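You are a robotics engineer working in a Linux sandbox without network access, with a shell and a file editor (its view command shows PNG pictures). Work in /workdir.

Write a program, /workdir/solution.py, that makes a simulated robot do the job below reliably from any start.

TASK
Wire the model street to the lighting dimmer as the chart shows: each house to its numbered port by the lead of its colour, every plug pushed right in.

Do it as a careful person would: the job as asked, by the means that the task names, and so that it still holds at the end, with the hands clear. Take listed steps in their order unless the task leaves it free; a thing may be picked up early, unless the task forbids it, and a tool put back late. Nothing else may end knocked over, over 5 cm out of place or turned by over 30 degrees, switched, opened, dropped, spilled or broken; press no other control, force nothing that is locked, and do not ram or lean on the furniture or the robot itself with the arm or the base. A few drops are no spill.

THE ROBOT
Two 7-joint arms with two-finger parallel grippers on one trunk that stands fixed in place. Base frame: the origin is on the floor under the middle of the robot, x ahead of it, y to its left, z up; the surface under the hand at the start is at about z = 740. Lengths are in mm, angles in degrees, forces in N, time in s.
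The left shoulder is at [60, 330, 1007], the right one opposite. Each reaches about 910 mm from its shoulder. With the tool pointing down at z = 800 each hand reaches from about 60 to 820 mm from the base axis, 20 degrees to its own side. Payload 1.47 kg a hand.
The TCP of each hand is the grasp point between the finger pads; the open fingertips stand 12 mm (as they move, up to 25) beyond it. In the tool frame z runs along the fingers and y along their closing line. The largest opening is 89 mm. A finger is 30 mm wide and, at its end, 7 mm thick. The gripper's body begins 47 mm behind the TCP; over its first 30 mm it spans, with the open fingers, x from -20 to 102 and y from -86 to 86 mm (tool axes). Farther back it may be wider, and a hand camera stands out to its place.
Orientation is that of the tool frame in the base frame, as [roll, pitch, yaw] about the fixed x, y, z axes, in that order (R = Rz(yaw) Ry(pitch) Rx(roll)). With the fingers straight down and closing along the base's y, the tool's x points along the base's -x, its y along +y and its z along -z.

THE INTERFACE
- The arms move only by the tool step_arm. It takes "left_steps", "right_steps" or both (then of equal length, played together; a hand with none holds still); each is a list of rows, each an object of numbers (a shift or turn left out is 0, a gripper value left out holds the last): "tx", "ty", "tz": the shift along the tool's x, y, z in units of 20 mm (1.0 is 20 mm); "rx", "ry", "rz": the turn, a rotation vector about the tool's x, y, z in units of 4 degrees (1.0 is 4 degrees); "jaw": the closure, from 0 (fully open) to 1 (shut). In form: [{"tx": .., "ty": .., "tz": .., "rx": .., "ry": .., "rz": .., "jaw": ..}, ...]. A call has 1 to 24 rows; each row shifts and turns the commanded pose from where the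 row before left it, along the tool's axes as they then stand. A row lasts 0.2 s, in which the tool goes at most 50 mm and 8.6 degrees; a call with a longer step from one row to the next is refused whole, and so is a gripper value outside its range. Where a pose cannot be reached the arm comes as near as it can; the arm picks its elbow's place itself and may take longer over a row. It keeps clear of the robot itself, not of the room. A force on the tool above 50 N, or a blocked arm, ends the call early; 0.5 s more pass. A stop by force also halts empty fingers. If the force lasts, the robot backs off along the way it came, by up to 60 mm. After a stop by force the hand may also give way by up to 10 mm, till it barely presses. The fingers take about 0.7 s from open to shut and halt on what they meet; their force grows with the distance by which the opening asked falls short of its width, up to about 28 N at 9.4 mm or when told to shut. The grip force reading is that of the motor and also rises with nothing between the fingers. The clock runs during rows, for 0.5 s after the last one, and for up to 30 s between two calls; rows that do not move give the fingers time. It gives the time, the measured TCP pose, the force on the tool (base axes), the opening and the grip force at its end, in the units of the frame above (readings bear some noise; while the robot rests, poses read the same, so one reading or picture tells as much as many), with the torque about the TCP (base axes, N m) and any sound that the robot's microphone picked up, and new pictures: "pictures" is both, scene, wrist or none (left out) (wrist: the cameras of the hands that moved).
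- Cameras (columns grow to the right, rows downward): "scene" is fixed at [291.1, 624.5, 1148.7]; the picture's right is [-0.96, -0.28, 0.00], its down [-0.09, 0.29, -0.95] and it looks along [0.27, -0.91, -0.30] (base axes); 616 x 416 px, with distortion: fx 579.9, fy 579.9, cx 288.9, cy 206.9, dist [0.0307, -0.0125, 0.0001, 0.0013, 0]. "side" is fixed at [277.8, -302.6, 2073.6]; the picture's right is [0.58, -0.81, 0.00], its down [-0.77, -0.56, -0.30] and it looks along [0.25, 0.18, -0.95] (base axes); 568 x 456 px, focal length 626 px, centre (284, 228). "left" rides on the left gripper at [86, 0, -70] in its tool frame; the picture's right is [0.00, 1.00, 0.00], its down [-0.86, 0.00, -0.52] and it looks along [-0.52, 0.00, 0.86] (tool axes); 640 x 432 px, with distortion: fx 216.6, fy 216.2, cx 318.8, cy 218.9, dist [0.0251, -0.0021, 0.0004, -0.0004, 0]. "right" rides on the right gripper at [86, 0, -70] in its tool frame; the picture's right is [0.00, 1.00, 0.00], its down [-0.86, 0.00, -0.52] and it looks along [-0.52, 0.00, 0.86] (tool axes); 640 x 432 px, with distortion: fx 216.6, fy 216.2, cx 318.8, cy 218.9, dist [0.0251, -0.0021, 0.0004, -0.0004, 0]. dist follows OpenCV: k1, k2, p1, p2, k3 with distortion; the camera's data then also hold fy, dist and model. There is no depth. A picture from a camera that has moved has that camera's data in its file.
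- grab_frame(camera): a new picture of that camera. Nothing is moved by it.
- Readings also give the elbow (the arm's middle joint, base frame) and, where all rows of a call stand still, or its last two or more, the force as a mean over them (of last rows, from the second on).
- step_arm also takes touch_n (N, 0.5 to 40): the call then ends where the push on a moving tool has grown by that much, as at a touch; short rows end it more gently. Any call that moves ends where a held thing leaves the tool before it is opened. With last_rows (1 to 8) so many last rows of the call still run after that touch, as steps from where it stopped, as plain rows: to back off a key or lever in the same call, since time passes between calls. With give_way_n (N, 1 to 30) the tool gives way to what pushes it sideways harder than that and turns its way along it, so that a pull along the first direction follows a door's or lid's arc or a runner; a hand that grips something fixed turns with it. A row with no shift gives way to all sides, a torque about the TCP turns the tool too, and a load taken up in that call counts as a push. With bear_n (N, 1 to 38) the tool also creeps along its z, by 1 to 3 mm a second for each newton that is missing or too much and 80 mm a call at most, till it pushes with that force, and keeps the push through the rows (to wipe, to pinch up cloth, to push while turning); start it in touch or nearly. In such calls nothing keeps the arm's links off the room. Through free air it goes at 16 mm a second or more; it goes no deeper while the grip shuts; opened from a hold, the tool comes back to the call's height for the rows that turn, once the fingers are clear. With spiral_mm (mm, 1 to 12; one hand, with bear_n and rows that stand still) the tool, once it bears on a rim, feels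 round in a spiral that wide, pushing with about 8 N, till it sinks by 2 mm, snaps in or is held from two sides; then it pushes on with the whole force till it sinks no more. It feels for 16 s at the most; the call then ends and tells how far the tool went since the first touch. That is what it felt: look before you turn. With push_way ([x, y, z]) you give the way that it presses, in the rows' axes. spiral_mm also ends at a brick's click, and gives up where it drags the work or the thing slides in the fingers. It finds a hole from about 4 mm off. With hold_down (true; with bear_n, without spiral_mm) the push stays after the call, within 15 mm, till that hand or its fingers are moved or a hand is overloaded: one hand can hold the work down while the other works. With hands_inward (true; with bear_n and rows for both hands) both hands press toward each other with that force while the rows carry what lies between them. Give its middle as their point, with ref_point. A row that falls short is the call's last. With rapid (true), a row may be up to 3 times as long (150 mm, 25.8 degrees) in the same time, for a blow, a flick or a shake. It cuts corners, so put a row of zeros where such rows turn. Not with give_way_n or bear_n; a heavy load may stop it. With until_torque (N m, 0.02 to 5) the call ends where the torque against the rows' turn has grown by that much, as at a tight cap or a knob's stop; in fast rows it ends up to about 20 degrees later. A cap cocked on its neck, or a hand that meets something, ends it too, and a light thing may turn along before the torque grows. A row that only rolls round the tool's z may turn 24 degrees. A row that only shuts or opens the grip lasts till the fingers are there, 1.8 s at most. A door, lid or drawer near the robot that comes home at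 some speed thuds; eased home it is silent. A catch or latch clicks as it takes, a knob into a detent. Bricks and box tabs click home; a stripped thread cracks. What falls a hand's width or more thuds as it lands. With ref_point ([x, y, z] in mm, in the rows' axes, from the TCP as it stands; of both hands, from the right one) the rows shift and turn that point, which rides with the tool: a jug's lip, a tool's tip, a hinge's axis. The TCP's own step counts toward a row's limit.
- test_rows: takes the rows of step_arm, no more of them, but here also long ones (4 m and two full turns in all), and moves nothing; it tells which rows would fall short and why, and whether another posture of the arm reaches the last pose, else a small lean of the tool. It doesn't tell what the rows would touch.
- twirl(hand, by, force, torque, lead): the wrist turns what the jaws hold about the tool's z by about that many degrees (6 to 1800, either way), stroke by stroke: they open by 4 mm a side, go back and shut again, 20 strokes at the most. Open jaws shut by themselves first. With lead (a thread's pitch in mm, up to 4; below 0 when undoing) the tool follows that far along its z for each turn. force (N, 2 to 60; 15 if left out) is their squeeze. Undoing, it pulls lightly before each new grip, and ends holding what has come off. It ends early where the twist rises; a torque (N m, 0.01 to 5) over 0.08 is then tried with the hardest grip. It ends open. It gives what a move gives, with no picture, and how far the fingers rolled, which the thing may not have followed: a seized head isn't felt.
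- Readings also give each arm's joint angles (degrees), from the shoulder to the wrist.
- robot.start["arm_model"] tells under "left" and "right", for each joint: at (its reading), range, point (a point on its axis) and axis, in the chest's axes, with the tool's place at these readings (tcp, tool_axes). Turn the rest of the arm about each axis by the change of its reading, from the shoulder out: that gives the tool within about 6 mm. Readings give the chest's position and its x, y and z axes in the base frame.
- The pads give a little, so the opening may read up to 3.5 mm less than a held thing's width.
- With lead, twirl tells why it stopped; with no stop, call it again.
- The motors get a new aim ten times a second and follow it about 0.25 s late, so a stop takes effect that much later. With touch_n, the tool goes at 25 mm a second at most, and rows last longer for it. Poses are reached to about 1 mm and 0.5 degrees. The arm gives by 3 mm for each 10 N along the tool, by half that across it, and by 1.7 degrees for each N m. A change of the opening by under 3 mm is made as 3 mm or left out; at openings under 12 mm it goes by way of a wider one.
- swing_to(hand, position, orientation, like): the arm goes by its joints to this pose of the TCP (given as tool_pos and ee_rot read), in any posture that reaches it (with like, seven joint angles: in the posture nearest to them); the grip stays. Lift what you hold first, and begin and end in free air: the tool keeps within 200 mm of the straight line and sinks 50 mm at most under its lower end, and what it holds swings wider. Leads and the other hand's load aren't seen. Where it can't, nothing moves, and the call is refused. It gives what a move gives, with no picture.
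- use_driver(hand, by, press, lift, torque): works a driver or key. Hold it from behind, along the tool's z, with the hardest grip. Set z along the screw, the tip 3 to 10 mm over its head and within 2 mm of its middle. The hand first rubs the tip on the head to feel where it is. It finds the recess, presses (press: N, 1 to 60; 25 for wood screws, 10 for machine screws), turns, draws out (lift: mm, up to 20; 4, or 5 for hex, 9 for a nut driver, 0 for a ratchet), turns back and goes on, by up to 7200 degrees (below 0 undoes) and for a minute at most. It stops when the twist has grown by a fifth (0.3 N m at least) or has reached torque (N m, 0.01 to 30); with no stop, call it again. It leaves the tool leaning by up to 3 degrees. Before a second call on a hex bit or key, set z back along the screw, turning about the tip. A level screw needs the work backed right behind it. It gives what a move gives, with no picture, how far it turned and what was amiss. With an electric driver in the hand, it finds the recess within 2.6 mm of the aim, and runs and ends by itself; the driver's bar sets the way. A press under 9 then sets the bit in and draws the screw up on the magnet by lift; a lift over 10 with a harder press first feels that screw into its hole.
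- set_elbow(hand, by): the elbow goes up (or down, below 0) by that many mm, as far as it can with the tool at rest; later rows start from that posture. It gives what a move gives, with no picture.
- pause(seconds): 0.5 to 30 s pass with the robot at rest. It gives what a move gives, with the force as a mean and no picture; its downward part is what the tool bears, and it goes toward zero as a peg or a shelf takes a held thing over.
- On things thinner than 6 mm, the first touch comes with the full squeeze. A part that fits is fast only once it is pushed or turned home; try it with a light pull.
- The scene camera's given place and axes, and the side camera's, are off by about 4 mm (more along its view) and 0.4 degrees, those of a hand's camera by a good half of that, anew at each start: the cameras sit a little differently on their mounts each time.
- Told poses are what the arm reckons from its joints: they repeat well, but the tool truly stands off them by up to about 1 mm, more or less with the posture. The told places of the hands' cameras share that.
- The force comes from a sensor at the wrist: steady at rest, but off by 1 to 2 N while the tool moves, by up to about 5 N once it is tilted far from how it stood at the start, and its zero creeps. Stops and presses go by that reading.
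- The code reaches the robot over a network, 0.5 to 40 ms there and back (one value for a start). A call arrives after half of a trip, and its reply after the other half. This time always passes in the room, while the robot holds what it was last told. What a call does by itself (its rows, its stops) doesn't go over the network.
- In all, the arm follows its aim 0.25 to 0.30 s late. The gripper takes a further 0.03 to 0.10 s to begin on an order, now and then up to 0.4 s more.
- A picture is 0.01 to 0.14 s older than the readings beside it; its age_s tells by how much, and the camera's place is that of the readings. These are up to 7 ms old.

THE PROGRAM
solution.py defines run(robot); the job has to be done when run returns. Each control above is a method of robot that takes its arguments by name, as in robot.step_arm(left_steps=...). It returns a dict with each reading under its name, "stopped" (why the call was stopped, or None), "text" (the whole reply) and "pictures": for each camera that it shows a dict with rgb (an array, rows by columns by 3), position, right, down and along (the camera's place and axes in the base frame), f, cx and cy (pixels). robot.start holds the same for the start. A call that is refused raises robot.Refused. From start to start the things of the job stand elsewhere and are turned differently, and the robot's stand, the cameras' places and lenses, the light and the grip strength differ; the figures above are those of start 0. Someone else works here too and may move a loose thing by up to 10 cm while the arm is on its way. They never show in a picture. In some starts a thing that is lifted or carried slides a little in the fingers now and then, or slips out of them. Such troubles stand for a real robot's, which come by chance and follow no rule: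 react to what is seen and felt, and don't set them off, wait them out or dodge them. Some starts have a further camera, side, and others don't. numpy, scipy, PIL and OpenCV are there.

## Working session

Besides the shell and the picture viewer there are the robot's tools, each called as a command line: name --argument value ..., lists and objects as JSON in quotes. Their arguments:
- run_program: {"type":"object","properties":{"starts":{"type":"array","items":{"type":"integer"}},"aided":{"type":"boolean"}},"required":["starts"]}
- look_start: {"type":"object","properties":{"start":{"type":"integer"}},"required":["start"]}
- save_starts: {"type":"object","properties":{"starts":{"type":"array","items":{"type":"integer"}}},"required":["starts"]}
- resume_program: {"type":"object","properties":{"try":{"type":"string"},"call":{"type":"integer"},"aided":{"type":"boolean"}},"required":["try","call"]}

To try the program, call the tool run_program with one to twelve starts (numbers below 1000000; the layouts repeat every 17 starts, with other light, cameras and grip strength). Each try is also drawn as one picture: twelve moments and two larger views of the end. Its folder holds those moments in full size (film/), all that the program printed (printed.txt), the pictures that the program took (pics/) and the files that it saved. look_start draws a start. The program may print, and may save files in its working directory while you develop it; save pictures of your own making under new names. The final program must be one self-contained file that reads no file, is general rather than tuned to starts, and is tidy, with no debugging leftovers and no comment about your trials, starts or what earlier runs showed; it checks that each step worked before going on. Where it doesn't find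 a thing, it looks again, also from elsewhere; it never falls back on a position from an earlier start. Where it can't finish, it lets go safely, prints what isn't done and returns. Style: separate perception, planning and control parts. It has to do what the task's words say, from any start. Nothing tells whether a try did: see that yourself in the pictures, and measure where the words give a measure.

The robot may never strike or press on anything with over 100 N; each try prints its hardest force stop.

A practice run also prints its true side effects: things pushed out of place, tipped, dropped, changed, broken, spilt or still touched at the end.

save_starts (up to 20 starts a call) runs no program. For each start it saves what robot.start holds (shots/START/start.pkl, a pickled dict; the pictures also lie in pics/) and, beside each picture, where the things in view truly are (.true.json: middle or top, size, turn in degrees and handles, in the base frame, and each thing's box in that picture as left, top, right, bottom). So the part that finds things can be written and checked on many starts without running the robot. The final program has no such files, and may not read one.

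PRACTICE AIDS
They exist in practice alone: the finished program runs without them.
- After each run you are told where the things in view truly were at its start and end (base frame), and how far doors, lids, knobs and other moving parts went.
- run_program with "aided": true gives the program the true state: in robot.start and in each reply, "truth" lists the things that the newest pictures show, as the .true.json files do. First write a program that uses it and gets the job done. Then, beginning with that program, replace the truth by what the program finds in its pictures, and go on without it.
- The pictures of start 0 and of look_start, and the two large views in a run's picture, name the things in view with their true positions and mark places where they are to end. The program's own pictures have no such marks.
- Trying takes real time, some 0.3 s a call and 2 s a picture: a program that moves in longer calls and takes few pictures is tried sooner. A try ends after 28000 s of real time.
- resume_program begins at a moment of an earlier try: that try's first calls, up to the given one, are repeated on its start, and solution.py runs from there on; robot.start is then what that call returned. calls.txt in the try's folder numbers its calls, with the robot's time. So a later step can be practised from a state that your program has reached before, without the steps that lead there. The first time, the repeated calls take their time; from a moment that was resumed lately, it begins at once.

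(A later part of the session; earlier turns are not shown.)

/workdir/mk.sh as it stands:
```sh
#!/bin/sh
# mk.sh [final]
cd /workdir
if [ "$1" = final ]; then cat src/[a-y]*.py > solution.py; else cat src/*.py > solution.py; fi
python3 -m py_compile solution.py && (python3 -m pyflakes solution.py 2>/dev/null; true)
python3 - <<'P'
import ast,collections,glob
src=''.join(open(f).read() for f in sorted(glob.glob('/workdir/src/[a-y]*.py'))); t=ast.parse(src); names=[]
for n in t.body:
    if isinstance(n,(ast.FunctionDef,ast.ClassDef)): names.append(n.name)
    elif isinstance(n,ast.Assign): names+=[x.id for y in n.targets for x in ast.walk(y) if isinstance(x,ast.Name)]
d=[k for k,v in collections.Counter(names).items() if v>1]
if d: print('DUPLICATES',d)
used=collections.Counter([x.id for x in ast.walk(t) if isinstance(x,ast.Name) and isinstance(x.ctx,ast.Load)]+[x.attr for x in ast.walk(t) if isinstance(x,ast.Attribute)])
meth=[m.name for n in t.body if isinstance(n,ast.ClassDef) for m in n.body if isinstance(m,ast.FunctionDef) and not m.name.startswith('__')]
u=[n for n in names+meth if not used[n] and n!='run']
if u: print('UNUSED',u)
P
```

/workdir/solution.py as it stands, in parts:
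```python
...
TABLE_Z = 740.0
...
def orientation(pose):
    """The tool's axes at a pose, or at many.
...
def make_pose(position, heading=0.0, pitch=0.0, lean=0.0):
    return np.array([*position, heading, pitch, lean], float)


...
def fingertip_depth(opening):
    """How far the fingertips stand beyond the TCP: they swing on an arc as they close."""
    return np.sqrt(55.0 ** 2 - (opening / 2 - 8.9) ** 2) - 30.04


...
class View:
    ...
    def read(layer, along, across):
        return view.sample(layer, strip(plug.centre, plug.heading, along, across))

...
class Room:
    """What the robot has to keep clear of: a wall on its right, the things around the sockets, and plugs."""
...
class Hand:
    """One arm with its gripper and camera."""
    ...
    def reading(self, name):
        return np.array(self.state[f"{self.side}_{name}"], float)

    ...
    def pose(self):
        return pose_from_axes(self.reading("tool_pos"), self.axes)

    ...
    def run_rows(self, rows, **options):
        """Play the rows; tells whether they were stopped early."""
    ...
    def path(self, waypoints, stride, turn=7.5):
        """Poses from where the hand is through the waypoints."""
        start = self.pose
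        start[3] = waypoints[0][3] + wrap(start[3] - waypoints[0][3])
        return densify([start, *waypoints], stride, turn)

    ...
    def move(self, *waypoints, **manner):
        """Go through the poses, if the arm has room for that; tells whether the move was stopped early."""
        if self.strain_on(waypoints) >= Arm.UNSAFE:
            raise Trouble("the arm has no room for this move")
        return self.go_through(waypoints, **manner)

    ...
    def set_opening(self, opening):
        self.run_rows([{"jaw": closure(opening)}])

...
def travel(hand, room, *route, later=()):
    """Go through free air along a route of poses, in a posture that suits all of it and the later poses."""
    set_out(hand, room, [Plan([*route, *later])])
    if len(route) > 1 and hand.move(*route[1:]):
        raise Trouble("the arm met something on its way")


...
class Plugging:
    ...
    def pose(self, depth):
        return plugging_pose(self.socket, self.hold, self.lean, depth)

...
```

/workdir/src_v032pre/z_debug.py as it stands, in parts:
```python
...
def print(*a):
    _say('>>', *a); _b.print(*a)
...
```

View /workdir/runs/033_start213/film.png

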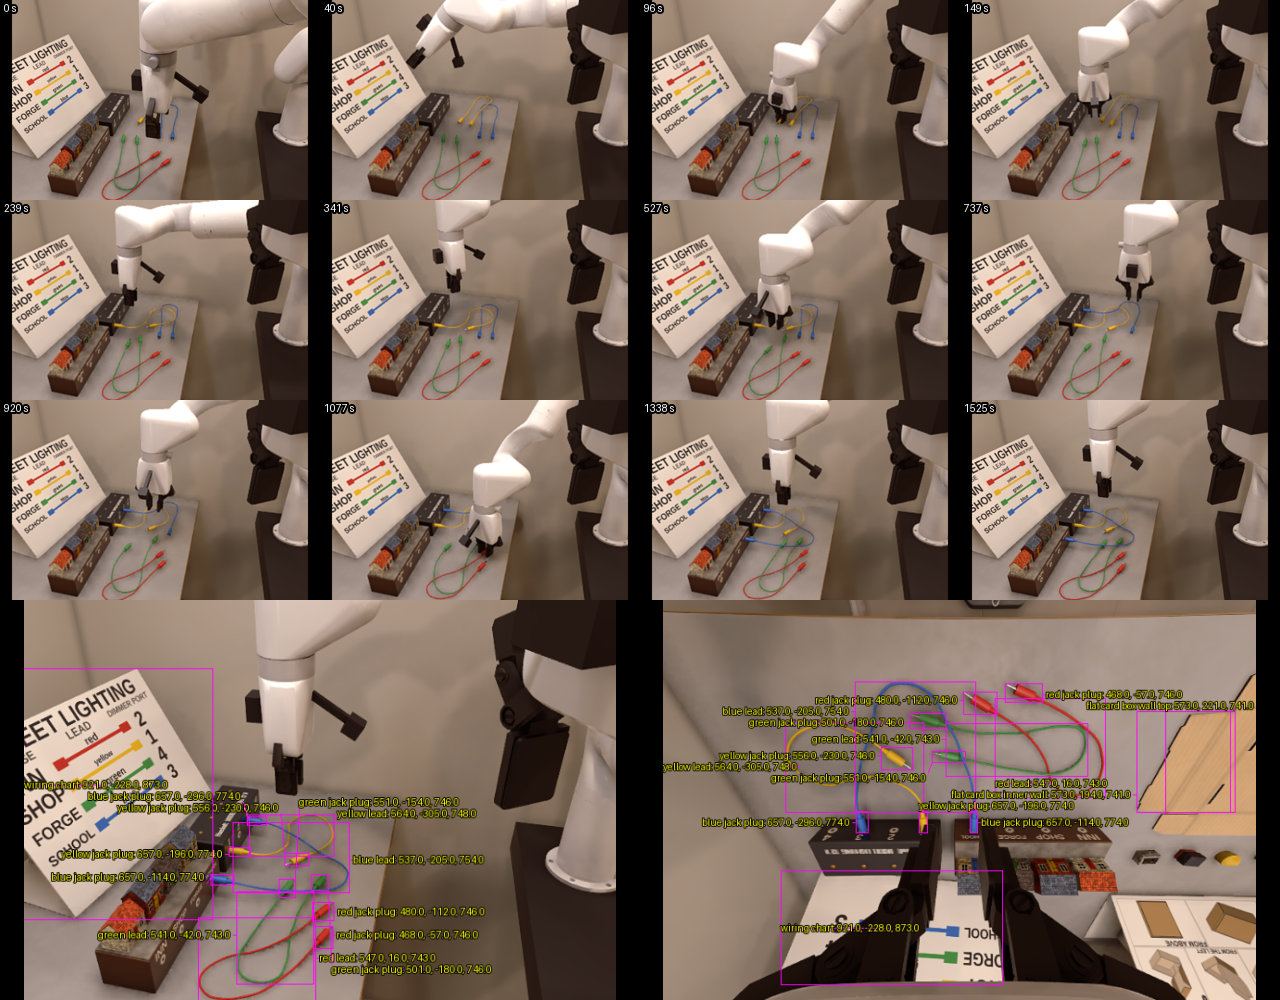

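```bash
cd /workdir && cp solution.py sol_v033_final.py && rm -rf src_v033 && cp -r src src_v033 && cat src/z_debug.py && cat sm.py && cat tr.sh && cat sh.py && awk '{printf "%s:%s:%s ", $1,$2,substr($4,1,2)} END{print ""}' runs/033_start213/calls.txt | cut -c1-3000
```

```text
# ---------------------------------------------------------------- development only
import pickle as _pickle, time as _time, traceback as _tb, sys as _sys, builtins as _b
_LOG = []; _OUT = open('trace.txt', 'w'); _JOB = []
def _say(*a):
    _b.print(*a, file=_OUT); _OUT.flush()
def print(*a):
    _say('>>', *a); _b.print(*a)
def _r(v):
    if isinstance(v, np.ndarray): return v.round(1).tolist()
    if isinstance(v, (float, np.floating)): return round(float(v), 2)
    if isinstance(v, Plug): return f'{v.colour}{_r(v.centre)} h{v.heading:.0f} q{v.quality:.2f}'
    if isinstance(v, Grasp): return f'G{_r(v.pose)} o{v.opening} w{v.width:.0f} {"touch" if v.by_touch else "high"} {"firm" if v.firm else "loose"} e{v.escape:.0f} c{v.cost:.1f}'
    if isinstance(v, LeadEnd): return _r(v.plug)
    if isinstance(v, Choice): return _r([v.end, v.grasp])
    if isinstance(v, Connection): return f'{v.colour}->{_r(v.socket.centre)}'
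    if isinstance(v, Plan): return f'[to->{_r(v.socket.centre)}, {v.lean}, {_r(v.turn)}]' if v.socket else '[to->[0, 0, 0], 0, 0]'
    if isinstance(v, Room): return ''
    if isinstance(v, Socket): return _r(v.centre)
    if isinstance(v, (list, tuple)): return '[' + ', '.join(str(_r(x)) for x in v if not isinstance(x, View)) + ']'
    return v
def _tell(owner, name, args=False):
    f = owner[name] if isinstance(owner, dict) else getattr(owner, name, None)
    if f is None: return
    def g(*a, **k):
        out = f(*a, **k); _say('#', name, _r(out), *([_r(a[1:])] if args else [])); return out
    owner.__setitem__(name, g) if isinstance(owner, dict) else setattr(owner, name, g)
for _n in ('choose_plug', 'approach', 'go_above'): _tell(Job, _n)
for _n in ('slide', 'lay_down'): _tell(globals(), _n, True)
for _n in ('press', 'press_on_shoulder'): _tell(Plugging, _n)
for _n in ('fit_seated', 'grip', 'draw_out'): _tell(globals(), _n)
_fh = Plugging.find_hole
def staged(s):
    if 'truth' in s.hand.robot.start: s.hand.picture()
    return _fh(s)
Plugging.find_hole = staged
_init = Job.__init__
def _init2(s, r): _init(s, r); _JOB.append(s)
Job.__init__ = _init2
class _Spy:
    def __init__(s, robot):
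        s._r = robot; s.start = robot.start; s.Refused = robot.Refused; s.last = robot.start
    def __getattr__(s, name):
        f = getattr(s._r, name)
        def call(**k):
            g = f(**k)
            fr = _sys._getframe(1); who = []
            while fr and len(who) < 2:
                if fr.f_code.co_name not in ('run_rows', 'move', 'picture', 'look', 'g', 'swing', 'look_from', 'go_through', 'set_out', 'set_opening'): who.append(fr.f_code.co_name)
                fr = fr.f_back
            if name == 'grab_frame':
                c = k['camera']; d = dict(g['pictures'][c]); L = s.last
                d.update(cam=c, tag=who[0], truth=g.get('truth'), t=L['time_s'], tcp=np.array(L['right_tool_pos']),
                         tool=Rotation.from_euler('xyz', L['right_ee_rot'], degrees=True).as_matrix(), opening=L['right_opening'])
                _LOG.append(d); _say(f'   pic {len(_LOG)-1} {who[0]}')
            elif 'time_s' in g:
                s.last = g
                p = pose_from_axes(g['right_tool_pos'], Rotation.from_euler('xyz', g['right_ee_rot'], degrees=True).as_matrix())
                ex = [l[:90] for l in g['text'].split('\n') if not l.startswith(('time_s', 'left', 'right', 'chest', 'stopped', 'truth', 'stops so far')) and l.strip()]
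                if 'out of reach' in g['text']: ex.append('OUT OF REACH')
                st = (g['stopped'] or ''); st = 'TOUCH' if 'as was asked' in st else st[st.find(':') + 1:][:60]
                _say('  ', 'SWING' if name == 'swing_to' else '.', who[0], g['time_s'], _r(p), 'F', np.round(g['right_wrist_force']).astype(int).tolist(), 'g', g['right_grasp_force'], 'op', g['right_opening'],
                      'q', np.round(g['right_joint angles']).astype(int).tolist(), st, ex or '')
            return g
        return call
_run = run
def run(robot):
    t = _time.process_time()
    try:
        _run(_Spy(robot))
    except Exception:
        _say(_tb.format_exc()); _b.print(_tb.format_exc()[-400:])
    finally:
        _pickle.dump(_LOG, open('log.pkl', 'wb'))
        j = _JOB[0]
        _pickle.dump(dict(mount=j.hand.mount, white=j.hand.white, wall=j.room.wall, rows=[[(s.centre, s.heading) for s in r] for r in j.room.rows],
                          conn=[(c.colour, c.socket.centre, c.socket.heading, c.home) for c in j.connections]), open('job.pkl', 'wb'))
        _say('cpu', round(_time.process_time() - t, 1))
# compact per-run summary
import sys,re,glob
for d in sorted(glob.glob(f'/workdir/runs/{sys.argv[1]}_start{sys.argv[2] if len(sys.argv)>2 else "*"}')):
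    out=[]; gaps=[]; mx=0; t=0
    for l in open(d+'/trace.txt'):
        m=re.match(r'# approach \[(\w)\w+\[.*?q([\d.]+), G\[([^]]*)\] o(\d+) w(\d+) (\w+) (\w+) e(-?\d+) c([\d.]+), \[\w+->\[[\d.]+, ([-\d.]+).*?\], (-?\d+), ([-\d.]+)\]',l)
        if m:
            lean=float(m[3].split(',')[5]); out.append(f'| {m[1]}'+('' if m[7]=='firm' else f':L{m[5]}'+('hi' if m[6]=='high' else ''))+(f' l{lean:.0f}' if abs(lean)>10 else '')+(f' e{m[8]}' if m[8] not in('0','-0') else '')+(f' t{float(m[12]):.0f}' if abs(float(m[12]))>180 and m[7]=='firm' else '')); y=float(m[10])
        elif l.startswith('# grip False'): out.append('short')
        elif l.startswith('# slide'): out.append(re.search(r'\[(-?\d+, -?\d+), 0\]\]',l)[1].replace(' ',''))
        elif l.startswith('# lay_down'): out.append('laid')
        elif l.startswith('# draw_out'): out.append('DRAW')
        elif l.startswith('# go_above'): out.append('^'+(f'{float(l.split()[2]):.0f}' if float(l.split()[2])>12 else ''))
        elif l.startswith('# press '): out.append(f'>{y:.0f}' if 'True' in l else 'NOSNAP')
        elif l.startswith('# press_on'): out.append('SH:'+l.split()[2])
        elif l.startswith(">>"): out.append("!"+l[3:].strip().replace("Trying again: ",""))
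        elif l.startswith('# fit_seated'): m=re.search(r'q([-\d.]+), ([-\d.]+)',l); gaps.append(f'{float(m[2]):.1f}'+(f'(q{m[1]})' if float(m[1])<0.8 else ''))
        elif 'Error' in l: out.append(l.strip())
        elif l.startswith('   .') or l.startswith('   SWING'):
            w=l.split()[1]
            if 'spiral' in l or 'SANK' in l or 'sank' in l: out.append('spiral')
            if 'passed its limit' in l: out.append('FORCE:'+w)
            if 'OUT OF REACH' in l: out.append('REACH:'+w)
            if 'leant' in l or 'blocked' in l: out.append('LEAN:'+w)
            if 'left the tool' in l: out.append('left:'+w)
            if 'TOUCH' in l and w in('rise','go_up','slide','carry'): out.append('touch:'+w)
            for h in re.findall(r"heard: ?([^']*)'",l):
                if 'snap' not in h: out.append('heard:'+h[:20])
            t=l.split()[2]
    print(d.split('/')[-1],t,' '.join(out),'\n   gaps',' '.join(gaps[-8:]),f'({len(gaps)//8})')
#!/bin/sh
# tr.sh run start pattern
grep -E "$3" /workdir/runs/$1_start$2/trace.txt | sed -E "s/, /,/g; s/ q \[[^]]*\]//; s/\['stops so far[^]]*\]//; s/it sank and bears again[^[]*/SANK /; s/^ +//" | cut -c1-${4:-150}
from dev import *
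# sh.py run start tag|indices [first] [count]
R=Run(sys.argv[1],sys.argv[2]); a=sys.argv[3]
I=[int(x) for x in a.split(',')] if a[0].isdigit() else R.tagged(*a.split(','))
if len(sys.argv)>4: I=I[int(sys.argv[4]):int(sys.argv[4])+int(sys.argv[5])]
def box(i): return (110,20,530,280) if R.L[i]['tag'] not in('plug_in','check_hold') else (180,130,460,330)
n=3 if len(I)>4 else 2
sheet([cv2.resize(R.crop(i,box(i),2,1.15,R.L[i]['tag']),(1500//n,930//n),interpolation=cv2.INTER_AREA) for i in I],n)
1:3.4:st 2:8.8:st 3:14.2:st 4:15.5:st 5:15.6:gr 6:17.0:st 7:17.0:gr 8:22.7:st 9:23.9:st 10:23.9:gr 11:24.9:st 12:27.1:sw 13:28.9:sw 14:30.5:sw 15:33.3:sw 16:34.5:st 17:34.5:gr 18:35.5:st 19:38.2:st 20:38.2:gr 21:40.2:st 22:42.5:sw 23:44.2:sw 24:46.0:sw 25:49.5:sw 26:49.5:gr 27:55.4:st 28:56.8:st 29:56.8:gr 30:59.5:st 31:61.7:st 32:63.1:st 33:66.2:st 34:67.1:st 35:72.7:st 36:76.0:st 37:76.0:gr 38:84.3:st 39:88.0:st 40:89.6:st 41:89.6:gr 42:91.9:st 43:94.2:st 44:95.5:st 45:98.6:st 46:99.6:st 47:105.3:st 48:110.7:st 49:114.5:st 50:114.5:gr 51:120.3:st 52:121.7:st 53:121.7:gr 54:124.2:st 55:126.6:st 56:128.0:st 57:131.3:st 58:132.5:st 59:138.1:st 60:141.3:st 61:141.3:gr 62:147.3:st 63:148.9:st 64:148.9:gr 65:151.2:st 66:153.5:st 67:154.9:st 68:157.9:st 69:158.8:st 70:164.5:st 71:167.8:st 72:167.8:gr 73:173.7:st 74:175.1:st 75:175.1:gr 76:177.6:st 77:179.8:st 78:181.1:st 79:184.3:st 80:185.2:st 81:190.9:st 82:194.1:st 83:194.1:gr 84:200.2:sw 85:202.6:sw 86:204.2:st 87:204.2:gr 88:206.5:st 89:209.1:st 90:210.4:st 91:213.9:st 92:221.1:st 93:223.8:st 94:224.6:st 95:225.4:st 96:226.1:st 97:226.9:st 98:227.7:st 99:228.4:st 100:229.2:st 101:230.0:st 102:230.8:st 103:231.5:st 104:233.3:st 105:238.7:st 106:241.3:sw 107:244.1:sw 108:247.2:sw 109:247.2:gr 110:255.0:st 111:259.9:st 112:261.6:st 113:261.6:gr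 114:263.8:st 115:266.2:st 116:267.8:st 117:271.3:st 118:272.2:st 119:277.9:st 120:283.3:st 121:288.3:st 122:288.3:gr 123:296.1:st 124:301.1:st 125:302.6:st 126:302.6:gr 127:304.8:st 128:307.1:st 129:308.4:st 130:311.3:st 131:312.3:st 132:317.9:st 133:323.4:st 134:328.4:st 135:328.4:gr 136:336.2:st 137:341.1:st 138:342.7:st 139:342.7:gr 140:344.9:st 141:347.2:st 142:348.6:st 143:351.5:st 144:352.5:st 145:358.2:st 146:363.8:st 147:368.7:st 148:368.7:gr 149:376.7:st 150:381.7:st 151:383.3:st 152:383.3:gr 153:385.5:st 154:387.8:st 155:389.2:st 156:392.1:st 157:393.1:st 158:398.8:st 159:404.2:st 160:409.2:st 161:409.2:gr 162:415.6:st 163:417.2:st 164:417.2:gr 165:419.6:st 166:421.8:st 167:423.2:st 168:426.2:st 169:427.2:st 170:432.8:st 171:436.1:st 172:436.1:gr 173:443.0:st 174:444.6:st 175:444.6:gr 176:446.9:st 177:449.2:st 178:450.8:st 179:453.8:st 180:454.8:st 181:460.5:st 182:464.3:st 183:464.3:gr 184:470.7:st 185:472.3:st 186:472.3:gr 187:474.6:st 188:476.9:st 189:478.5:st 190:481.5:st 191:482.5:st 192:488.1:st 193:491.4:st 194:491.4:gr 195:498.1:st 196:499.7:st 197:499.7:gr 198:502.0:st 199:504.2:st 200:505.6:st 201:508.6:st 202:509.5:st 203:515.2:st 204:519.0:st 205:519.0:gr 206:525.4:st 207:527.0:st 208:527.0:gr 209:529.3:st 210:531.7:st 211:533.1:st 212:536.1:st 213:537.1:st 214:542.7:st 215:546.5:st 216:546.6:gr 217:555.4:sw 218:557.0:st 219:557.0:gr 220:559.4:st 221:561.8:st 222:563.1:st 223:566.6:st 224:573.7:st 225:576.6:st 226:577.4:st 227:578.2:st 228:579.0:st 229:579.7:st 230:580.5:st 231:581.3:st 232:582.0:st 233:582.8:st 234:584.6:st 235:590.0:st 236:593.5:sw 237:597.7:sw 238:597.7:gr 239:606.3:sw 240:607.9:st 241:607.9:gr 242:610.1:st 243:612.5:
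```

```bash
cd /workdir && ./mk.sh
```

```text
(no output)
```

run_program --starts '[213,218,211]'

```text
start 213: the program ran to its end; ended at 1520 s after 589 calls; force stops 0; side effects: none; picture: runs/034_start213/film.png
truly, at the start (base frame, mm): red lead middle [548.0, 7.0, 743.0]; red jack plug middle [499.0, -112.0, 746.0], turned 146.0 degrees; red jack plug middle [459.0, -87.0, 746.0], turned 149.0 degrees; yellow lead middle [556.0, -400.0, 743.0]; yellow jack plug middle [554.0, -272.0, 746.0], turned -4.0 degrees; yellow jack plug middle [599.0, -277.0, 746.0], turned -10.0 degrees; green lead middle [571.0, -44.0, 743.0]; green jack plug middle [627.0, -165.0, 746.0], turned -167.0 degrees; green jack plug middle [579.0, -168.0, 746.0], turned -162.0 degrees; blue lead middle [501.0, -339.0, 742.0]; blue jack plug middle [464.0, -215.0, 746.0], turned 7.0 degrees; blue jack plug middle [509.0, -210.0, 746.0], turned 5.0 degrees; flat card box inner wall middle [573.0, 194.0, 741.0], turned to 0.0 degrees (shut 90.0, open 0.0); flat card box left front ear middle [467.0, 248.0, 741.0], turned to -0.0 degrees (shut 90.0, open 0.0); flat card box wall top middle [573.0, 221.0, 741.0], turned to -0.0 degrees (shut 90.0, open 0.0); flat card box front wall middle [573.0, 249.0, 741.0], turned to -0.0 degrees (shut 90.0, open 0.0)
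truly, at the end (base frame, mm): red lead middle [551.0, 23.0, 744.0]; red jack plug middle [501.0, -107.0, 746.0], turned 151.0 degrees; red jack plug middle [469.0, -62.0, 746.0], turned 154.0 degrees; yellow lead middle [562.0, -101.0, 753.0]; yellow jack plug middle [657.0, 6.0, 774.0], turned -90.0 degrees; yellow jack plug middle [657.0, -196.0, 774.0], turned -90.0 degrees; green lead middle [577.0, 9.0, 743.0]; green jack plug middle [600.0, -107.0, 746.0], turned 166.0 degrees; green jack plug middle [550.0, -128.0, 746.0], turned 176.0 degrees; blue lead middle [541.0, -389.0, 748.0]; blue jack plug middle [470.0, -290.0, 746.0], turned 3.0 degrees; blue jack plug middle [657.0, -296.0, 774.0], turned -90.0 degrees; flat card box inner wall middle [573.0, 194.0, 741.0], turned to 0.0 degrees (shut 90.0, open 0.0); wiring chart middle [921.0, -228.0, 873.0], turned -99.0 degrees; flat card box wall top middle [573.0, 221.0, 741.0], turned to -0.0 degrees (shut 90.0, open 0.0)
truly, parts that move: flat card box inner wall turns from 90 (shut) to 0 (open) degrees: 0 at the start, 0 to 0 on the way, 0 at the end; flat card box left front ear turns from 90 (shut) to 0 (open) degrees: -0 at the start, -0 to -0 on the way, -0 at the end; flat card box wall top turns from 90 (shut) to 0 (open) degrees: -0 at the start, -0 to -0 on the way, -0 at the end; flat card box front wall turns from 90 (shut) to 0 (open) degrees: -0 at the start, -0 to -0 on the way, -0 at the end; flat card box right front ear turns from 90 (shut) to 0 (open) degrees: -0 at the start, -0 to -0 on the way, -0 at the end
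Trying again: the fingers landed on something.
Trying again: the fingers landed on something.
Not done: the red lead's plug in its house.
Not done: the red lead's plug in its port.
Not done: the green lead's plug in its house.
Not done: the green lead's plug in its port.
Not done: the blue lead's plug in its house.

start 218: the program ran to its end; ended at 566 s after 259 calls; force stops 0; side effects: none; picture: runs/034_start218/film.png
truly, at the start (base frame, mm): red lead middle [475.0, 100.0, 742.0]; red jack plug middle [490.0, -22.0, 746.0], turned 179.0 degrees; red jack plug middle [444.0, -21.0, 746.0], turned 179.0 degrees; yellow lead middle [562.0, -409.0, 742.0]; yellow jack plug middle [597.0, -285.0, 746.0], turned -26.0 degrees; yellow jack plug middle [638.0, -305.0, 746.0], turned -26.0 degrees; green lead middle [623.0, 77.0, 742.0]; green jack plug middle [640.0, -51.0, 746.0], turned 178.0 degrees; green jack plug middle [595.0, -49.0, 746.0], turned 177.0 degrees; blue lead middle [533.0, -274.0, 742.0]; blue jack plug middle [486.0, -165.0, 746.0], turned 31.0 degrees; blue jack plug middle [525.0, -142.0, 746.0], turned 31.0 degrees; flat card box left front ear middle [467.0, 248.0, 741.0], turned to -0.0 degrees (shut 90.0, open 0.0); flat card box inner wall middle [573.0, 194.0, 741.0], turned to -0.0 degrees (shut 90.0, open 0.0); flat card box wall top middle [573.0, 221.0, 741.0], turned to -0.0 degrees (shut 90.0, open 0.0); flat card box front wall middle [573.0, 249.0, 741.0], turned to 0.0 degrees (shut 90.0, open 0.0)
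truly, at the end (base frame, mm): red lead middle [561.0, -95.0, 762.0]; red jack plug middle [657.0, 66.0, 774.0], turned -90.0 degrees; red jack plug middle [657.0, -246.0, 774.0], turned -90.0 degrees; yellow lead middle [614.0, -68.0, 754.0]; yellow jack plug middle [657.0, 6.0, 774.0], turned -89.0 degrees; yellow jack plug middle [657.0, -196.0, 774.0], turned -90.0 degrees; green lead middle [585.0, -165.0, 755.0]; green jack plug middle [657.0, -54.0, 774.0], turned -90.0 degrees; green jack plug middle [657.0, -346.0, 774.0], turned -90.0 degrees; blue lead middle [571.0, -198.0, 757.0]; blue jack plug middle [657.0, -114.0, 774.0], turned -90.0 degrees; blue jack plug middle [657.0, -296.0, 774.0], turned -90.0 degrees; wiring chart middle [908.0, -198.0, 873.0], turned -92.0 degrees; flat card box inner wall middle [573.0, 194.0, 741.0], turned to 0.0 degrees (shut 90.0, open 0.0); flat card box wall top middle [573.0, 221.0, 741.0], turned to 0.0 degrees (shut 90.0, open 0.0)
truly, parts that move: flat card box left front ear turns from 90 (shut) to 0 (open) degrees: -0 at the start, -0 to -0 on the way, 0 at the end; flat card box inner wall turns from 90 (shut) to 0 (open) degrees: -0 at the start, -0 to -0 on the way, 0 at the end; flat card box wall top turns from 90 (shut) to 0 (open) degrees: -0 at the start, -0 to -0 on the way, 0 at the end; flat card box front wall turns from 90 (shut) to 0 (open) degrees: 0 at the start, 0 to 0 on the way, -0 at the end; flat card box right front ear turns from 90 (shut) to 0 (open) degrees: -0 at the start, -0 to -0 on the way, 0 at the end

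start 211: the program ran to its end; ended at 657 s after 296 calls; force stops 0; side effects: none; picture: runs/034_start211/film.png
truly, at the start (base frame, mm): red lead middle [540.0, 80.0, 743.0]; red jack plug middle [514.0, -47.0, 746.0], turned 158.0 degrees; red jack plug middle [471.0, -27.0, 746.0], turned 160.0 degrees; yellow lead middle [562.0, -421.0, 743.0]; yellow jack plug middle [549.0, -294.0, 746.0], turned -26.0 degrees; yellow jack plug middle [589.0, -313.0, 746.0], turned -26.0 degrees; green lead middle [502.0, 53.0, 743.0]; green jack plug middle [602.0, -31.0, 746.0], turned -141.0 degrees; green jack plug middle [566.0, -58.0, 746.0], turned -143.0 degrees; blue lead middle [601.0, -339.0, 742.0]; blue jack plug middle [582.0, -211.0, 746.0], turned -2.0 degrees; blue jack plug middle [628.0, -212.0, 746.0], turned -2.0 degrees; flat card box inner wall middle [573.0, 194.0, 741.0], turned to 0.0 degrees (shut 90.0, open 0.0); flat card box left front ear middle [467.0, 248.0, 741.0], turned to -0.0 degrees (shut 90.0, open 0.0); flat card box wall top middle [573.0, 221.0, 741.0], turned to -0.0 degrees (shut 90.0, open 0.0); flat card box front wall middle [573.0, 249.0, 741.0], turned to -0.0 degrees (shut 90.0, open 0.0)
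truly, at the end (base frame, mm): red lead middle [608.0, -70.0, 753.0]; red jack plug middle [657.0, -246.0, 774.0], turned -90.0 degrees; red jack plug middle [657.0, 66.0, 774.0], turned -90.0 degrees; yellow lead middle [557.0, -100.0, 774.0]; yellow jack plug middle [657.0, -196.0, 774.0], turned -90.0 degrees; yellow jack plug middle [657.0, 6.0, 774.0], turned -90.0 degrees; green lead middle [555.0, -195.0, 755.0]; green jack plug middle [657.0, -54.0, 774.0], turned -90.0 degrees; green jack plug middle [657.0, -346.0, 774.0], turned -90.0 degrees; blue lead middle [569.0, -238.0, 751.0]; blue jack plug middle [657.0, -114.0, 774.0], turned -90.0 degrees; blue jack plug middle [657.0, -296.0, 774.0], turned -90.0 degrees; flat card box inner wall middle [573.0, 194.0, 741.0], turned to 0.0 degrees (shut 90.0, open 0.0); wiring chart middle [917.0, -225.0, 873.0], turned -101.0 degrees; flat card box wall top middle [573.0, 221.0, 741.0], turned to -0.0 degrees (shut 90.0, open 0.0)
truly, parts that move: flat card box inner wall turns from 90 (shut) to 0 (open) degrees: 0 at the start, 0 to 0 on the way, 0 at the end; flat card box left front ear turns from 90 (shut) to 0 (open) degrees: -0 at the start, -0 to -0 on the way, -0 at the end; flat card box wall top turns from 90 (shut) to 0 (open) degrees: -0 at the start, -0 to -0 on the way, -0 at the end; flat card box front wall turns from 90 (shut) to 0 (open) degrees: -0 at the start, -0 to -0 on the way, -0 at the end; flat card box right front ear turns from 90 (shut) to 0 (open) degrees: -0 at the start, -0 to -0 on the way, -0 at the end
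```

```bash
cd /workdir && python3 sm.py 034 | cut -c1-1500; ./tr.sh 034 213 "^# approach|\. grip|^# grip" 170 | head -44
```

```text
034_start211 656.5 ^ | b l-15 spiral >-296 ^ | b t272 >-114 ^ | g >-54 ^ | g spiral >-346 ^ | y:L4 -78,42 ^ | r >66 ^ | r >-246 ^ | y:L4 -54,36 ^ | y:L12 e-38 6,18 ^ | y spiral >-196 ^ ^ | y:L12hi -54,-48 ^ | y:L12 -18,-6 ^ | y >6 
   gaps -0.7 -0.1 0.4 -0.5 0.9 -0.1 1.4 1.0 (1)
034_start213 1520.2 ^ | g l15 short -12,6 ^ | y t280 short -6,-12 ^ | g short 0,18 ^ | g short -12,-6 ^ | g short -12,6 ^ | y >-197 ^ | y t324 short 6,18 ^ | y t324 short 0,12 ^ | y t319 short 6,-12 ^ | g short 0,18 ^ | g short 0,12 ^ | g short -6,12 ^ | y t320 short -6,-12 ^ | g short 6,12 ^ | g short -6,12 ^ | g short -6,12 ^ | g short 6,-12 ^ | g short -12,-6 ^ | b >-296 ^ | b t264 short 6,-12 ^ | b t267 short 6,-12 ^ | b t270 short -6,-12 ^ | b t271 short 6,-12 ^ | b t273 short -6,-12 ^ | b t273 short 6,-12 ^ | b t273 short -6,-12 ^ | b t272 short 6,-12 ^ | b t271 short 6,12 ^ | y t308 spiral >6 ^ | r short 12,6 ^ | g e-22 short 12,12 ^ | g short -6,12 ^ | g short -6,12 ^ | g short 0,-12 ^ | r short 6,12 ^ | b t267 short -6,-12 ^ | g short 6,12 ^ | g short -6,-12 ^ | r short -6,12 ^ | r short 6,12 ^ | r short -6,-12 ^ | g short 6,12 ^ | r:L4 e-52 !the fingers landed on something. ^ | r:L4 e-60 !the fingers landed on something. ^ | g short -6,-12 !Not done: the red lead's plug in its house. !Not done: the red lead's plug in its port. !Not done: the green lead's plug in its house. !Not done: the green lead's plug in its port. !Not done: the blue lead's plug in its house. 
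   gaps  (0)
034_start218 566.4 ^ | g l20 spiral >-54 ^ | g:L4 -12,-6 ^ | y l-20 NOSNAP NOSNAP SH:False ^ | y t289 >6 ^ | g e-20 >-346 ^ | b >-296 ^ | b t274 >-114 ^ | r spiral >67 ^ | r >-246 ^ | y l15 >-196 
   gaps 1.7 2.1 3.1 1.8 0.3 -0.2 0.7 0.7 (2)
# approach [green[628.4,-166.2,746.0] h-77 q0.85,G[621.0,-159.6,767.4,-77.4,0.0,15.0] o18 w12 touch firm e0 c1.3,[to->[669.8,-54.4,775.0],0,77.34]]
. grip 60.7 [616.4,-159.8,782.4,-77.2,-0.2,15.2] F [0,0,-1] g 0.0 op 18.0  
. grip 62.9 [620.1,-160.4,771.4,-77.3,0.3,15.2] F [0,0,0] g 0.0 op 18.0 TOUCH 
. grip 64.2 [620.3,-160.1,771.1,-77.3,0.2,15.2] F [0,0,1] g 27.7 op 12.4  
# grip False
# approach [yellow[600.6,-276.7,746.0] h80 q1.03,G[597.5,-284.3,765.9,80.0,0.0,-5.0] o24 w12 touch firm e0 c0.5,[to->[669.9,5.7,775.0],0,279.88]]
. grip 93.4 [596.0,-284.4,781.8,80.2,-0.0,-4.5] F [0,0,0] g 0.1 op 24.5  
. grip 95.7 [597.4,-284.5,769.3,80.2,0.1,-5.0] F [0,0,0] g 0.1 op 24.5 TOUCH 
. grip 97.0 [596.9,-284.7,769.0,80.2,0.1,-5.0] F [-1,1,1] g 27.3 op 12.1  
# grip False
# approach [green[614.7,-160.8,746.0] h-80 q0.85,G[611.6,-153.3,765.9,-79.5,0.0,5.0] o18 w12 touch firm e0 c2.0,[to->[669.8,-54.4,775.0],0,79.43]]
. grip 126.1 [610.5,-153.4,782.0,-79.8,-0.0,4.9] F [0,0,0] g 0.0 op 18.0  
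. grip 128.3 [612.1,-153.1,769.8,-79.6,-0.0,5.1] F [0,0,0] g 0.0 op 18.0 TOUCH 
. grip 129.7 [612.1,-153.1,769.7,-79.6,-0.0,5.1] F [0,0,0] g 27.7 op 12.4  
# grip False
# approach [green[581.5,-168.7,746.0] h-72 q0.85,G[577.3,-161.6,765.9,-71.7,0.0,5.0] o24 w12 touch firm e0 c0.1,[to->[669.8,-54.4,775.0],0,71.58]]
. grip 153.2 [575.8,-161.9,781.4,-71.6,0.2,5.0] F [0,0,0] g 0.0 op 23.9  
. grip 155.5 [577.5,-161.6,769.4,-71.6,0.2,5.0] F [0,0,0] g 0.1 op 23.9 TOUCH 
. grip 157.1 [577.5,-162.0,769.0,-71.6,-0.2,5.1] F [0,-1,1] g 28.0 op 12.4  
# grip False
# approach [green[614.1,-144.4,746.0] h-84 q0.85,G[609.7,-136.8,766.8,-84.5,0.0,10.0] o24 w12 touch firm e0 c0.4,[to->[669.8,-54.4,775.0],0,84.39]]
. grip 180.0 [607.6,-137.7,782.6,-84.1,-0.2,10.3] F [0,0,-1] g 0.1 op 23.9  
. grip 182.1 [608.8,-136.9,771.0,-84.6,-0.2,10.3] F [0,0,0] g 0.0 op 23.9 TOUCH 
. grip 183.5 [608.6,-137.1,770.3,-84.6,-0.2,10.3] F [-1,0,0] g 27.9 op 12.1  
# grip False
# approach [yellow[593.5,-287.4,746.0] h83 q1.03,G[592.5,-295.4,764.9,82.9,0.0,0.0] o24 w12 touch firm e0 c1.3,[to->[670.0,-196.6,775.1],0,-83.13]]
. grip 209.1 [592.7,-295.6,781.3,82.9,-0.0,0.0] F [0,0,0] g 0.0 op 23.9  
. grip 211.6 [592.6,-295.4,766.8,83.0,-0.0,-0.1] F [0,0,0] g 0.0 op 23.9 TOUCH 
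. grip 212.9 [592.6,-295.4,766.9,83.0,-0.0,-0.1] F [0,0,0] g 28.3 op 12.4  
# grip True
# approach [yellow[550.2,-257.6,746.0] h35 q0.95,G[543.6,-262.2,764.9,35.4,0.0,0.0] o24 w12 touch firm e0 c0.0,[to->[669.9,5.7,775.0],0,324.46]]
. grip 266.6 [544.4,-262.1,781.2,35.5,-0.0,0.2] F [0,0,0] g 0.1 op 23.6  
. grip 269.0 [543.8,-262.3,767.9,35.5,-0.0,0.2] F [0,0,0] g 0.1 op 23.6 TOUCH 
. grip 270.4 [543.9,-262.3,767.9,35.5,-0.0,0.2] F [0,0,0] g 28.1 op 12.4  
# grip False
# approach [yellow[555.5,-238.7,746.0] h36 q0.95,G[550.1,-244.9,765.9,36.4,0.0,5.0] o24 w12 touch firm e0 c0.1,[to->[669.9,5.7,775.0],0,323.53]]
. grip 309.3 [551.2,-245.6,782.1,36.3,-0.0,5.0] F [0,0,0] g 0.0 op 23.6  
. grip 311.5 [550.5,-245.2,769.5,36.4,-0.0,5.0] F [0,0,0] g 0.1 op 23.6 TOUCH 
. grip 312.9 [550.9,-245.2,768.7,36.3,-0.0,5.0] F [0,0,1] g 27.9 op 12.4  
# grip False
# approach [yellow[553.4,-224.7,746.0] h41 q0.98,G[548.5,-231.2,765.9,40.5,0.0,5.0] o18 w12 touch firm e0 c0.8,[to->[669.9,5.7,775.0],0,319.37]]
. grip 349.8 [549.5,-232.5,781.8,40.6,0.1,4.6] F [0,0,0] g 0.1 op 18.0  
. grip 352.1 [549.0,-231.5,769.5,40.6,-0.2,5.2] F [0,1,1] g 0.0 op 18.0 TOUCH 
. grip 353.5 [549.1,-231.5,769.4,40.6,-0.2,5.2] F [0,0,0] g 27.8 op 12.4  
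```

```bash
cd /workdir && cat > e23.py <<'P'
import re,glob,sys,numpy as np,ast
sys.path.insert(0,'/workdir')
import solution as S
for run in sys.argv[1:]:
  for d in sorted(glob.glob(f'/workdir/runs/{run}_start*')):
    L=open(d+'/trace.txt').read().split('\n'); out=[]; fz=[]
    for i,l in enumerate(L):
        m=re.match(r'# approach .*?G(\[[^]]*\]) o(\d+) w(\d+) touch firm',l)
        if m:
            g=np.array(ast.literal_eval(m[1])); G=[x for x in L[i+1:i+5] if x.startswith('   . grip')]
            if len(G)>=3:
                p=np.array(ast.literal_eval(re.search(r'\[[^]]*\]',G[1])[0])); f=ast.literal_eval(re.search(r'F (\[[^]]*\])',G[1])[1])
                out.append(((g-p)[:3]@S.orientation(p)[:,2],f[2],float(re.search(r'op ([\d.]+)',G[2])[1])))
    o=np.array(out)
    print(d.split('/')[-1],'short',np.percentile(o[:,0],[0,50,100]).round(1),'fz',np.median(o[:,1]),'op',np.percentile(o[:,2],[0,50,100]).round(1))
P
python3 e23.py 027 029 031 034; grep -m3 -A1 "TOUCH" runs/034_start213/trace.txt | cut -c1-300
```

```text
027_start68 short [-0.4 -0.2  0.3] fz 0.0 op [12.  12.4 12.4]
027_start71 short [0.5 0.7 1.3] fz 0.0 op [12.  12.5 12.5]
027_start73 short [0.2 0.4 0.9] fz 0.0 op [11.9 12.2 12.2]
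027_start75 short [-1.2 -0.6  0.2] fz 0.5 op [11.9 12.2 12.5]
027_start76 short [0.4 0.5 1.2] fz 0.0 op [12.  12.4 12.4]
027_start80 short [0.3 0.5 1.1] fz 0.0 op [11.9 11.9 12.5]
027_start81 short [-0.1  0.1  0.4] fz 0.0 op [11.9 12.2 12.2]
027_start82 short [0.1 0.3 0.5] fz 1.0 op [12.3 12.3 12.3]
027_start83 short [-0.2  0.1  0.7] fz 0.0 op [12.  12.4 12.4]
027_start86 short [0.3 0.6 1.2] fz 0.5 op [12.  12.3 12.3]
027_start95 short [-0.2 -0.1  0.3] fz 0.5 op [12.2 12.5 12.5]
027_start96 short [0.1 0.2 0.8] fz 0.0 op [12.2 12.2 12.5]
029_start100 short [-0.4 -0.2  0.2] fz 0.0 op [11.9 12.4 12.4]
029_start105 short [-0.   0.1  0.6] fz 1.0 op [12.  12.4 12.4]
029_start106 short [0.5 1.  1.4] fz 0.0 op [12.  12.  12.3]
029_start112 short [0.7 1.3 2.2] fz 0.0 op [12.  12.5 12.5]
029_start115 short [0.5 0.9 1.2] fz 0.0 op [12.  12.2 12.4]
029_start117 short [-0.1  0.3  0.7] fz 0.0 op [12.1 12.4 12.4]
029_start122 short [0.4 0.6 0.8] fz 1.0 op [12.  12.5 12.5]
029_start129 short [0.5 0.6 1.3] fz 0.0 op [11.8 12.6 12.6]
029_start146 short [0.  0.2 3.6] fz 0.0 op [12.  12.4 12.4]
029_start4010 short [-0.4 -0.1  0.7] fz 0.0 op [12.2 12.5 12.5]
029_start4033 short [0.  0.4 0.5] fz 0.5 op [12.  12.2 12.5]
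029_start98 short [-0.   0.1  0.6] fz 0.0 op [11.9 12.  12.2]
031_start103 short [0.1 0.3 5.9] fz 0.5 op [ 8.5 12.4 12.4]
031_start104 short [0.8 1.  1.6] fz 1.0 op [12.  12.  12.4]
031_start107 short [1.1 1.5 1.8] fz 0.0 op [12.  12.3 12.3]
031_start108 short [0.  0.3 0.9] fz 1.0 op [12.  12.  12.4]
031_start109 short [1.1 1.3 1.5] fz 0.0 op [12.1 12.4 12.4]
031_start110 short [-0.5  0.1  0.5] fz 1.0 op [11.9 12.5 12.5]
031_start111 short [-0.2 -0.1  0.5] fz 0.0 op [12.1 12.4 12.4]
031_start113 short [0.3 0.3 0.5] fz 0.5 op [11.9 12.2 12.5]
031_start114 short [0.6 1.  1.5] fz 0.0 op [12.  12.5 12.5]
031_start116 short [0.3 0.4 0.8] fz 0.0 op [12.  12.3 12.3]
031_start118 short [0.2 0.4 0.7] fz 0.0 op [12.1 12.4 12.4]
031_start119 short [-0.4 -0.2  0.2] fz 1.0 op [11.8 12.6 12.6]
034_start211 short [0.2 0.4 0.8] fz 1.0 op [12.  12.5 12.5]
034_start213 short [1.9 3.4 4.4] fz 1.0 op [12.1 12.4 12.4]
034_start218 short [0.1 0.2 0.8] fz 0.0 op [12.  12.5 12.5]
   . grip 62.9 [620.1, -160.4, 771.4, -77.3, 0.3, 15.2] F [0, 0, 0] g 0.0 op 18.0 q [7, 31, 10, 116, -18, 19, -72] TOUCH 
   . grip 64.2 [620.3, -160.1, 771.1, -77.3, 0.2, 15.2] F [0, 0, 1] g 27.7 op 12.4 q [7, 31, 10, 116, -18, 19, -72]  
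--
   . grip 95.7 [597.4, -284.5, 769.3, 80.2, 0.1, -5.0] F [0, 0, 0] g 0.1 op 24.5 q [12, 28, -6, 117, 4, 31, 103] TOUCH 
   . grip 97.0 [596.9, -284.7, 769.0, 80.2, 0.1, -5.0] F [-1, 1, 1] g 27.3 op 12.1 q [12, 27, -6, 117, 4, 30, 103]  
--
   . grip 128.3 [612.1, -153.1, 769.8, -79.6, -0.0, 5.1] F [0, 0, 0] g 0.0 op 18.0 q [8, 34, 10, 107, -11, 35, -75] TOUCH 
   . grip 129.7 [612.1, -153.1, 769.7, -79.6, -0.0, 5.1] F [0, 0, 0] g 27.7 op 12.4 q [8, 34, 10, 107, -11, 35, -75]  
```

```bash
cd /workdir && sed -n 26,34p runs/034_start213/calls.txt; cat src/[a-y]*.py > solution.py && cat >> solution.py <<'P'

def run(robot):
    h = Hand(robot, "right")
    def tell(t): print(t, h.pose.round(2).tolist(), h.reading("wrist_force").round(1).tolist(), h.opening)
    h.set_opening(24)
    room = Room(-520)
    for place, heading in (((470, -150), 0), ((470, -150), 80), ((620, -60), 0), ((640,-340), 0)):
        travel(h, room, make_pose([*place, 900], heading))
        z = TABLE_Z + fingertip_depth(h.opening)
        h.move(make_pose([*place, z + 16], heading)); tell(f'above, contact expected at {z:.1f}')
        h.move(make_pose([*place, z - 3], heading), stride=2, touch_n=3); tell('touch'); print(h.state['stopped'])
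        h.run_rows([{}]*3); tell('rest')
        for k in range(4):
            h.run_rows([{"tz": 1/20}, {}, {}, {}]); tell('step')
        h.move(make_pose([*place, 900], heading))
P
```

```text
26 50.5 s grab_frame
27 56.8 s step_arm
28 58.1 s step_arm
29 58.1 s grab_frame
30 60.7 s step_arm
31 62.9 s step_arm
32 64.2 s step_arm
33 67.3 s step_arm
34 68.3 s step_arm
```

resume_program --try "034_start213" --call 26

```text
start 213: the program ran to its end; ended at 126 s after 41 calls; force stops 0; side effects: none; picture: runs/035_start213/film.png
truly, at the start (base frame, mm): red lead middle [548.0, 7.0, 743.0]; red jack plug middle [499.0, -112.0, 746.0], turned 146.0 degrees; red jack plug middle [459.0, -87.0, 746.0], turned 149.0 degrees; yellow lead middle [556.0, -400.0, 743.0]; yellow jack plug middle [554.0, -272.0, 746.0], turned -4.0 degrees; yellow jack plug middle [599.0, -277.0, 746.0], turned -10.0 degrees; green lead middle [571.0, -44.0, 743.0]; green jack plug middle [627.0, -165.0, 746.0], turned -167.0 degrees; green jack plug middle [579.0, -168.0, 746.0], turned -162.0 degrees; blue lead middle [501.0, -339.0, 742.0]; blue jack plug middle [464.0, -215.0, 746.0], turned 7.0 degrees; blue jack plug middle [509.0, -210.0, 746.0], turned 5.0 degrees; flat card box inner wall middle [573.0, 194.0, 741.0], turned to 0.0 degrees (shut 90.0, open 0.0); flat card box left front ear middle [467.0, 248.0, 741.0], turned to -0.0 degrees (shut 90.0, open 0.0); flat card box wall top middle [573.0, 221.0, 741.0], turned to -0.0 degrees (shut 90.0, open 0.0); flat card box front wall middle [573.0, 249.0, 741.0], turned to -0.0 degrees (shut 90.0, open 0.0)
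truly, at the end (base frame, mm): red lead middle [548.0, 7.0, 743.0]; red jack plug middle [499.0, -112.0, 746.0], turned 146.0 degrees; red jack plug middle [459.0, -87.0, 746.0], turned 149.0 degrees; yellow lead middle [556.0, -400.0, 743.0]; yellow jack plug middle [554.0, -272.0, 746.0], turned -4.0 degrees; yellow jack plug middle [599.0, -277.0, 746.0], turned -10.0 degrees; green lead middle [571.0, -44.0, 743.0]; green jack plug middle [628.0, -165.0, 746.0], turned -167.0 degrees; green jack plug middle [579.0, -168.0, 746.0], turned -162.0 degrees; blue lead middle [501.0, -339.0, 742.0]; blue jack plug middle [464.0, -215.0, 746.0], turned 7.0 degrees; blue jack plug middle [509.0, -210.0, 746.0], turned 5.0 degrees; wiring chart middle [921.0, -228.0, 873.0], turned -99.0 degrees
truly, parts that move: flat card box inner wall turns from 90 (shut) to 0 (open) degrees: 0 at the start, 0 to 0 on the way, 0 at the end; flat card box left front ear turns from 90 (shut) to 0 (open) degrees: -0 at the start, -0 to -0 on the way, -0 at the end; flat card box wall top turns from 90 (shut) to 0 (open) degrees: -0 at the start, -0 to -0 on the way, -0 at the end; flat card box front wall turns from 90 (shut) to 0 (open) degrees: -0 at the start, -0 to -0 on the way, -0 at the end; flat card box right front ear turns from 90 (shut) to 0 (open) degrees: -0 at the start, -0 to -0 on the way, -0 at the end
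, 0.4] 23.9
stopped in row 9 (right hand): the force on the tool changed by as much as was asked; the commanded pose now lies on the row's line, as far along as the tool got
rest [469.9, -149.7, 767.6, 0.0, -0.1, -0.0] [-0.2, 0.0, 0.2] 23.9
step [470.0, -149.6, 767.5, 0.0, -0.1, -0.0] [-0.7, -0.3, 2.3] 23.6
step [470.0, -149.6, 767.5, 0.0, -0.0, -0.0] [-2.1, -0.6, 5.0] 23.9
step [470.0, -149.6, 767.5, 0.1, -0.0, -0.0] [-3.6, -0.2, 7.2] 23.6
step [469.9, -149.4, 767.4, 0.1, 0.1, -0.1] [-4.1, -1.4, 9.6] 23.9
above, contact expected at 764.9 [469.8, -150.1, 780.4, 80.3, -0.4, -0.2] [0.0, 0.1, 0.1] 23.9
touch [470.6, -151.0, 767.5, 79.8, -0.0, 0.0] [-0.7, -0.2, 0.4] 23.9
stopped in row 9 (right hand): the force on the tool changed by as much as was asked; the commanded pose now lies on the row's line, as far along as the tool got
rest [470.7, -150.9, 767.5, 79.8, -0.0, 0.0] [-0.5, -0.2, 0.3] 23.9
step [470.8, -150.9, 767.4, 79.8, 0.1, -0.1] [-1.0, -0.8, 2.4] 23.6
step [471.3, -151.1, 767.4, 79.8, 0.1, -0.2] [-1.2, -0.9, 4.0] 23.9
step [471.3, -151.1, 767.4, 79.8, 0.1, -0.2] [-1.2, -1.0, 6.2] 23.9
step [471.4, -151.1, 767.4, 79.8, 0.1, -0.2] [-1.9, -1.5, 8.5] 23.9
above, contact expected at 764.9 [619.5, -59.5, 780.5, -0.2, -0.1, 0.3] [0.0, -0.1, -0.1] 23.9
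touch [620.5, -59.9, 770.9, -0.2, -0.0, -0.2] [-0.2, 0.4, 1.1] 23.9
stopped in row 8 (right hand): the force on the tool changed by as much as was asked; the commanded pose now lies on the row's line, as far along as the tool got
rest [620.4, -59.9, 770.9, -0.2, -0.0, -0.2] [-0.3, 0.2, 0.8] 23.9
step [620.4, -59.9, 770.7, -0.2, -0.0, -0.2] [0.1, 0.3, 2.0] 23.9
step [620.5, -59.8, 770.5, -0.2, 0.0, -0.3] [-1.0, 0.0, 3.5] 23.9
step [620.4, -59.6, 770.1, -0.2, 0.0, -0.3] [-1.5, -0.9, 5.2] 23.9
step [620.4, -59.5, 769.9, -0.2, -0.1, -0.4] [-2.5, -1.3, 6.9] 24.5
above, contact expected at 764.9 [639.5, -340.1, 780.9, -0.2, -0.2, 0.0] [-0.2, 0.0, -0.3] 23.9
touch [639.7, -339.5, 767.9, -0.2, -0.2, 0.0] [-0.4, 0.0, -0.2] 23.9
stopped in row 9 (right hand): the force on the tool changed by as much as was asked; the commanded pose now lies on the row's line, as far along as the tool got
rest [639.7, -339.5, 767.9, -0.2, -0.2, 0.0] [-0.2, 0.3, -0.4] 23.9
step [639.8, -339.6, 767.8, -0.2, -0.2, 0.1] [-0.3, 0.1, 1.8] 23.9
step [639.8, -339.6, 767.8, -0.2, -0.1, 0.1] [-1.8, 0.2, 4.3] 23.9
step [639.8, -339.6, 767.8, -0.2, -0.1, 0.1] [-2.9, 0.3, 6.2] 23.9
step [639.8, -339.6, 767.8, -0.2, -0.0, 0.1] [-3.9, 0.5, 7.9] 23.9
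```

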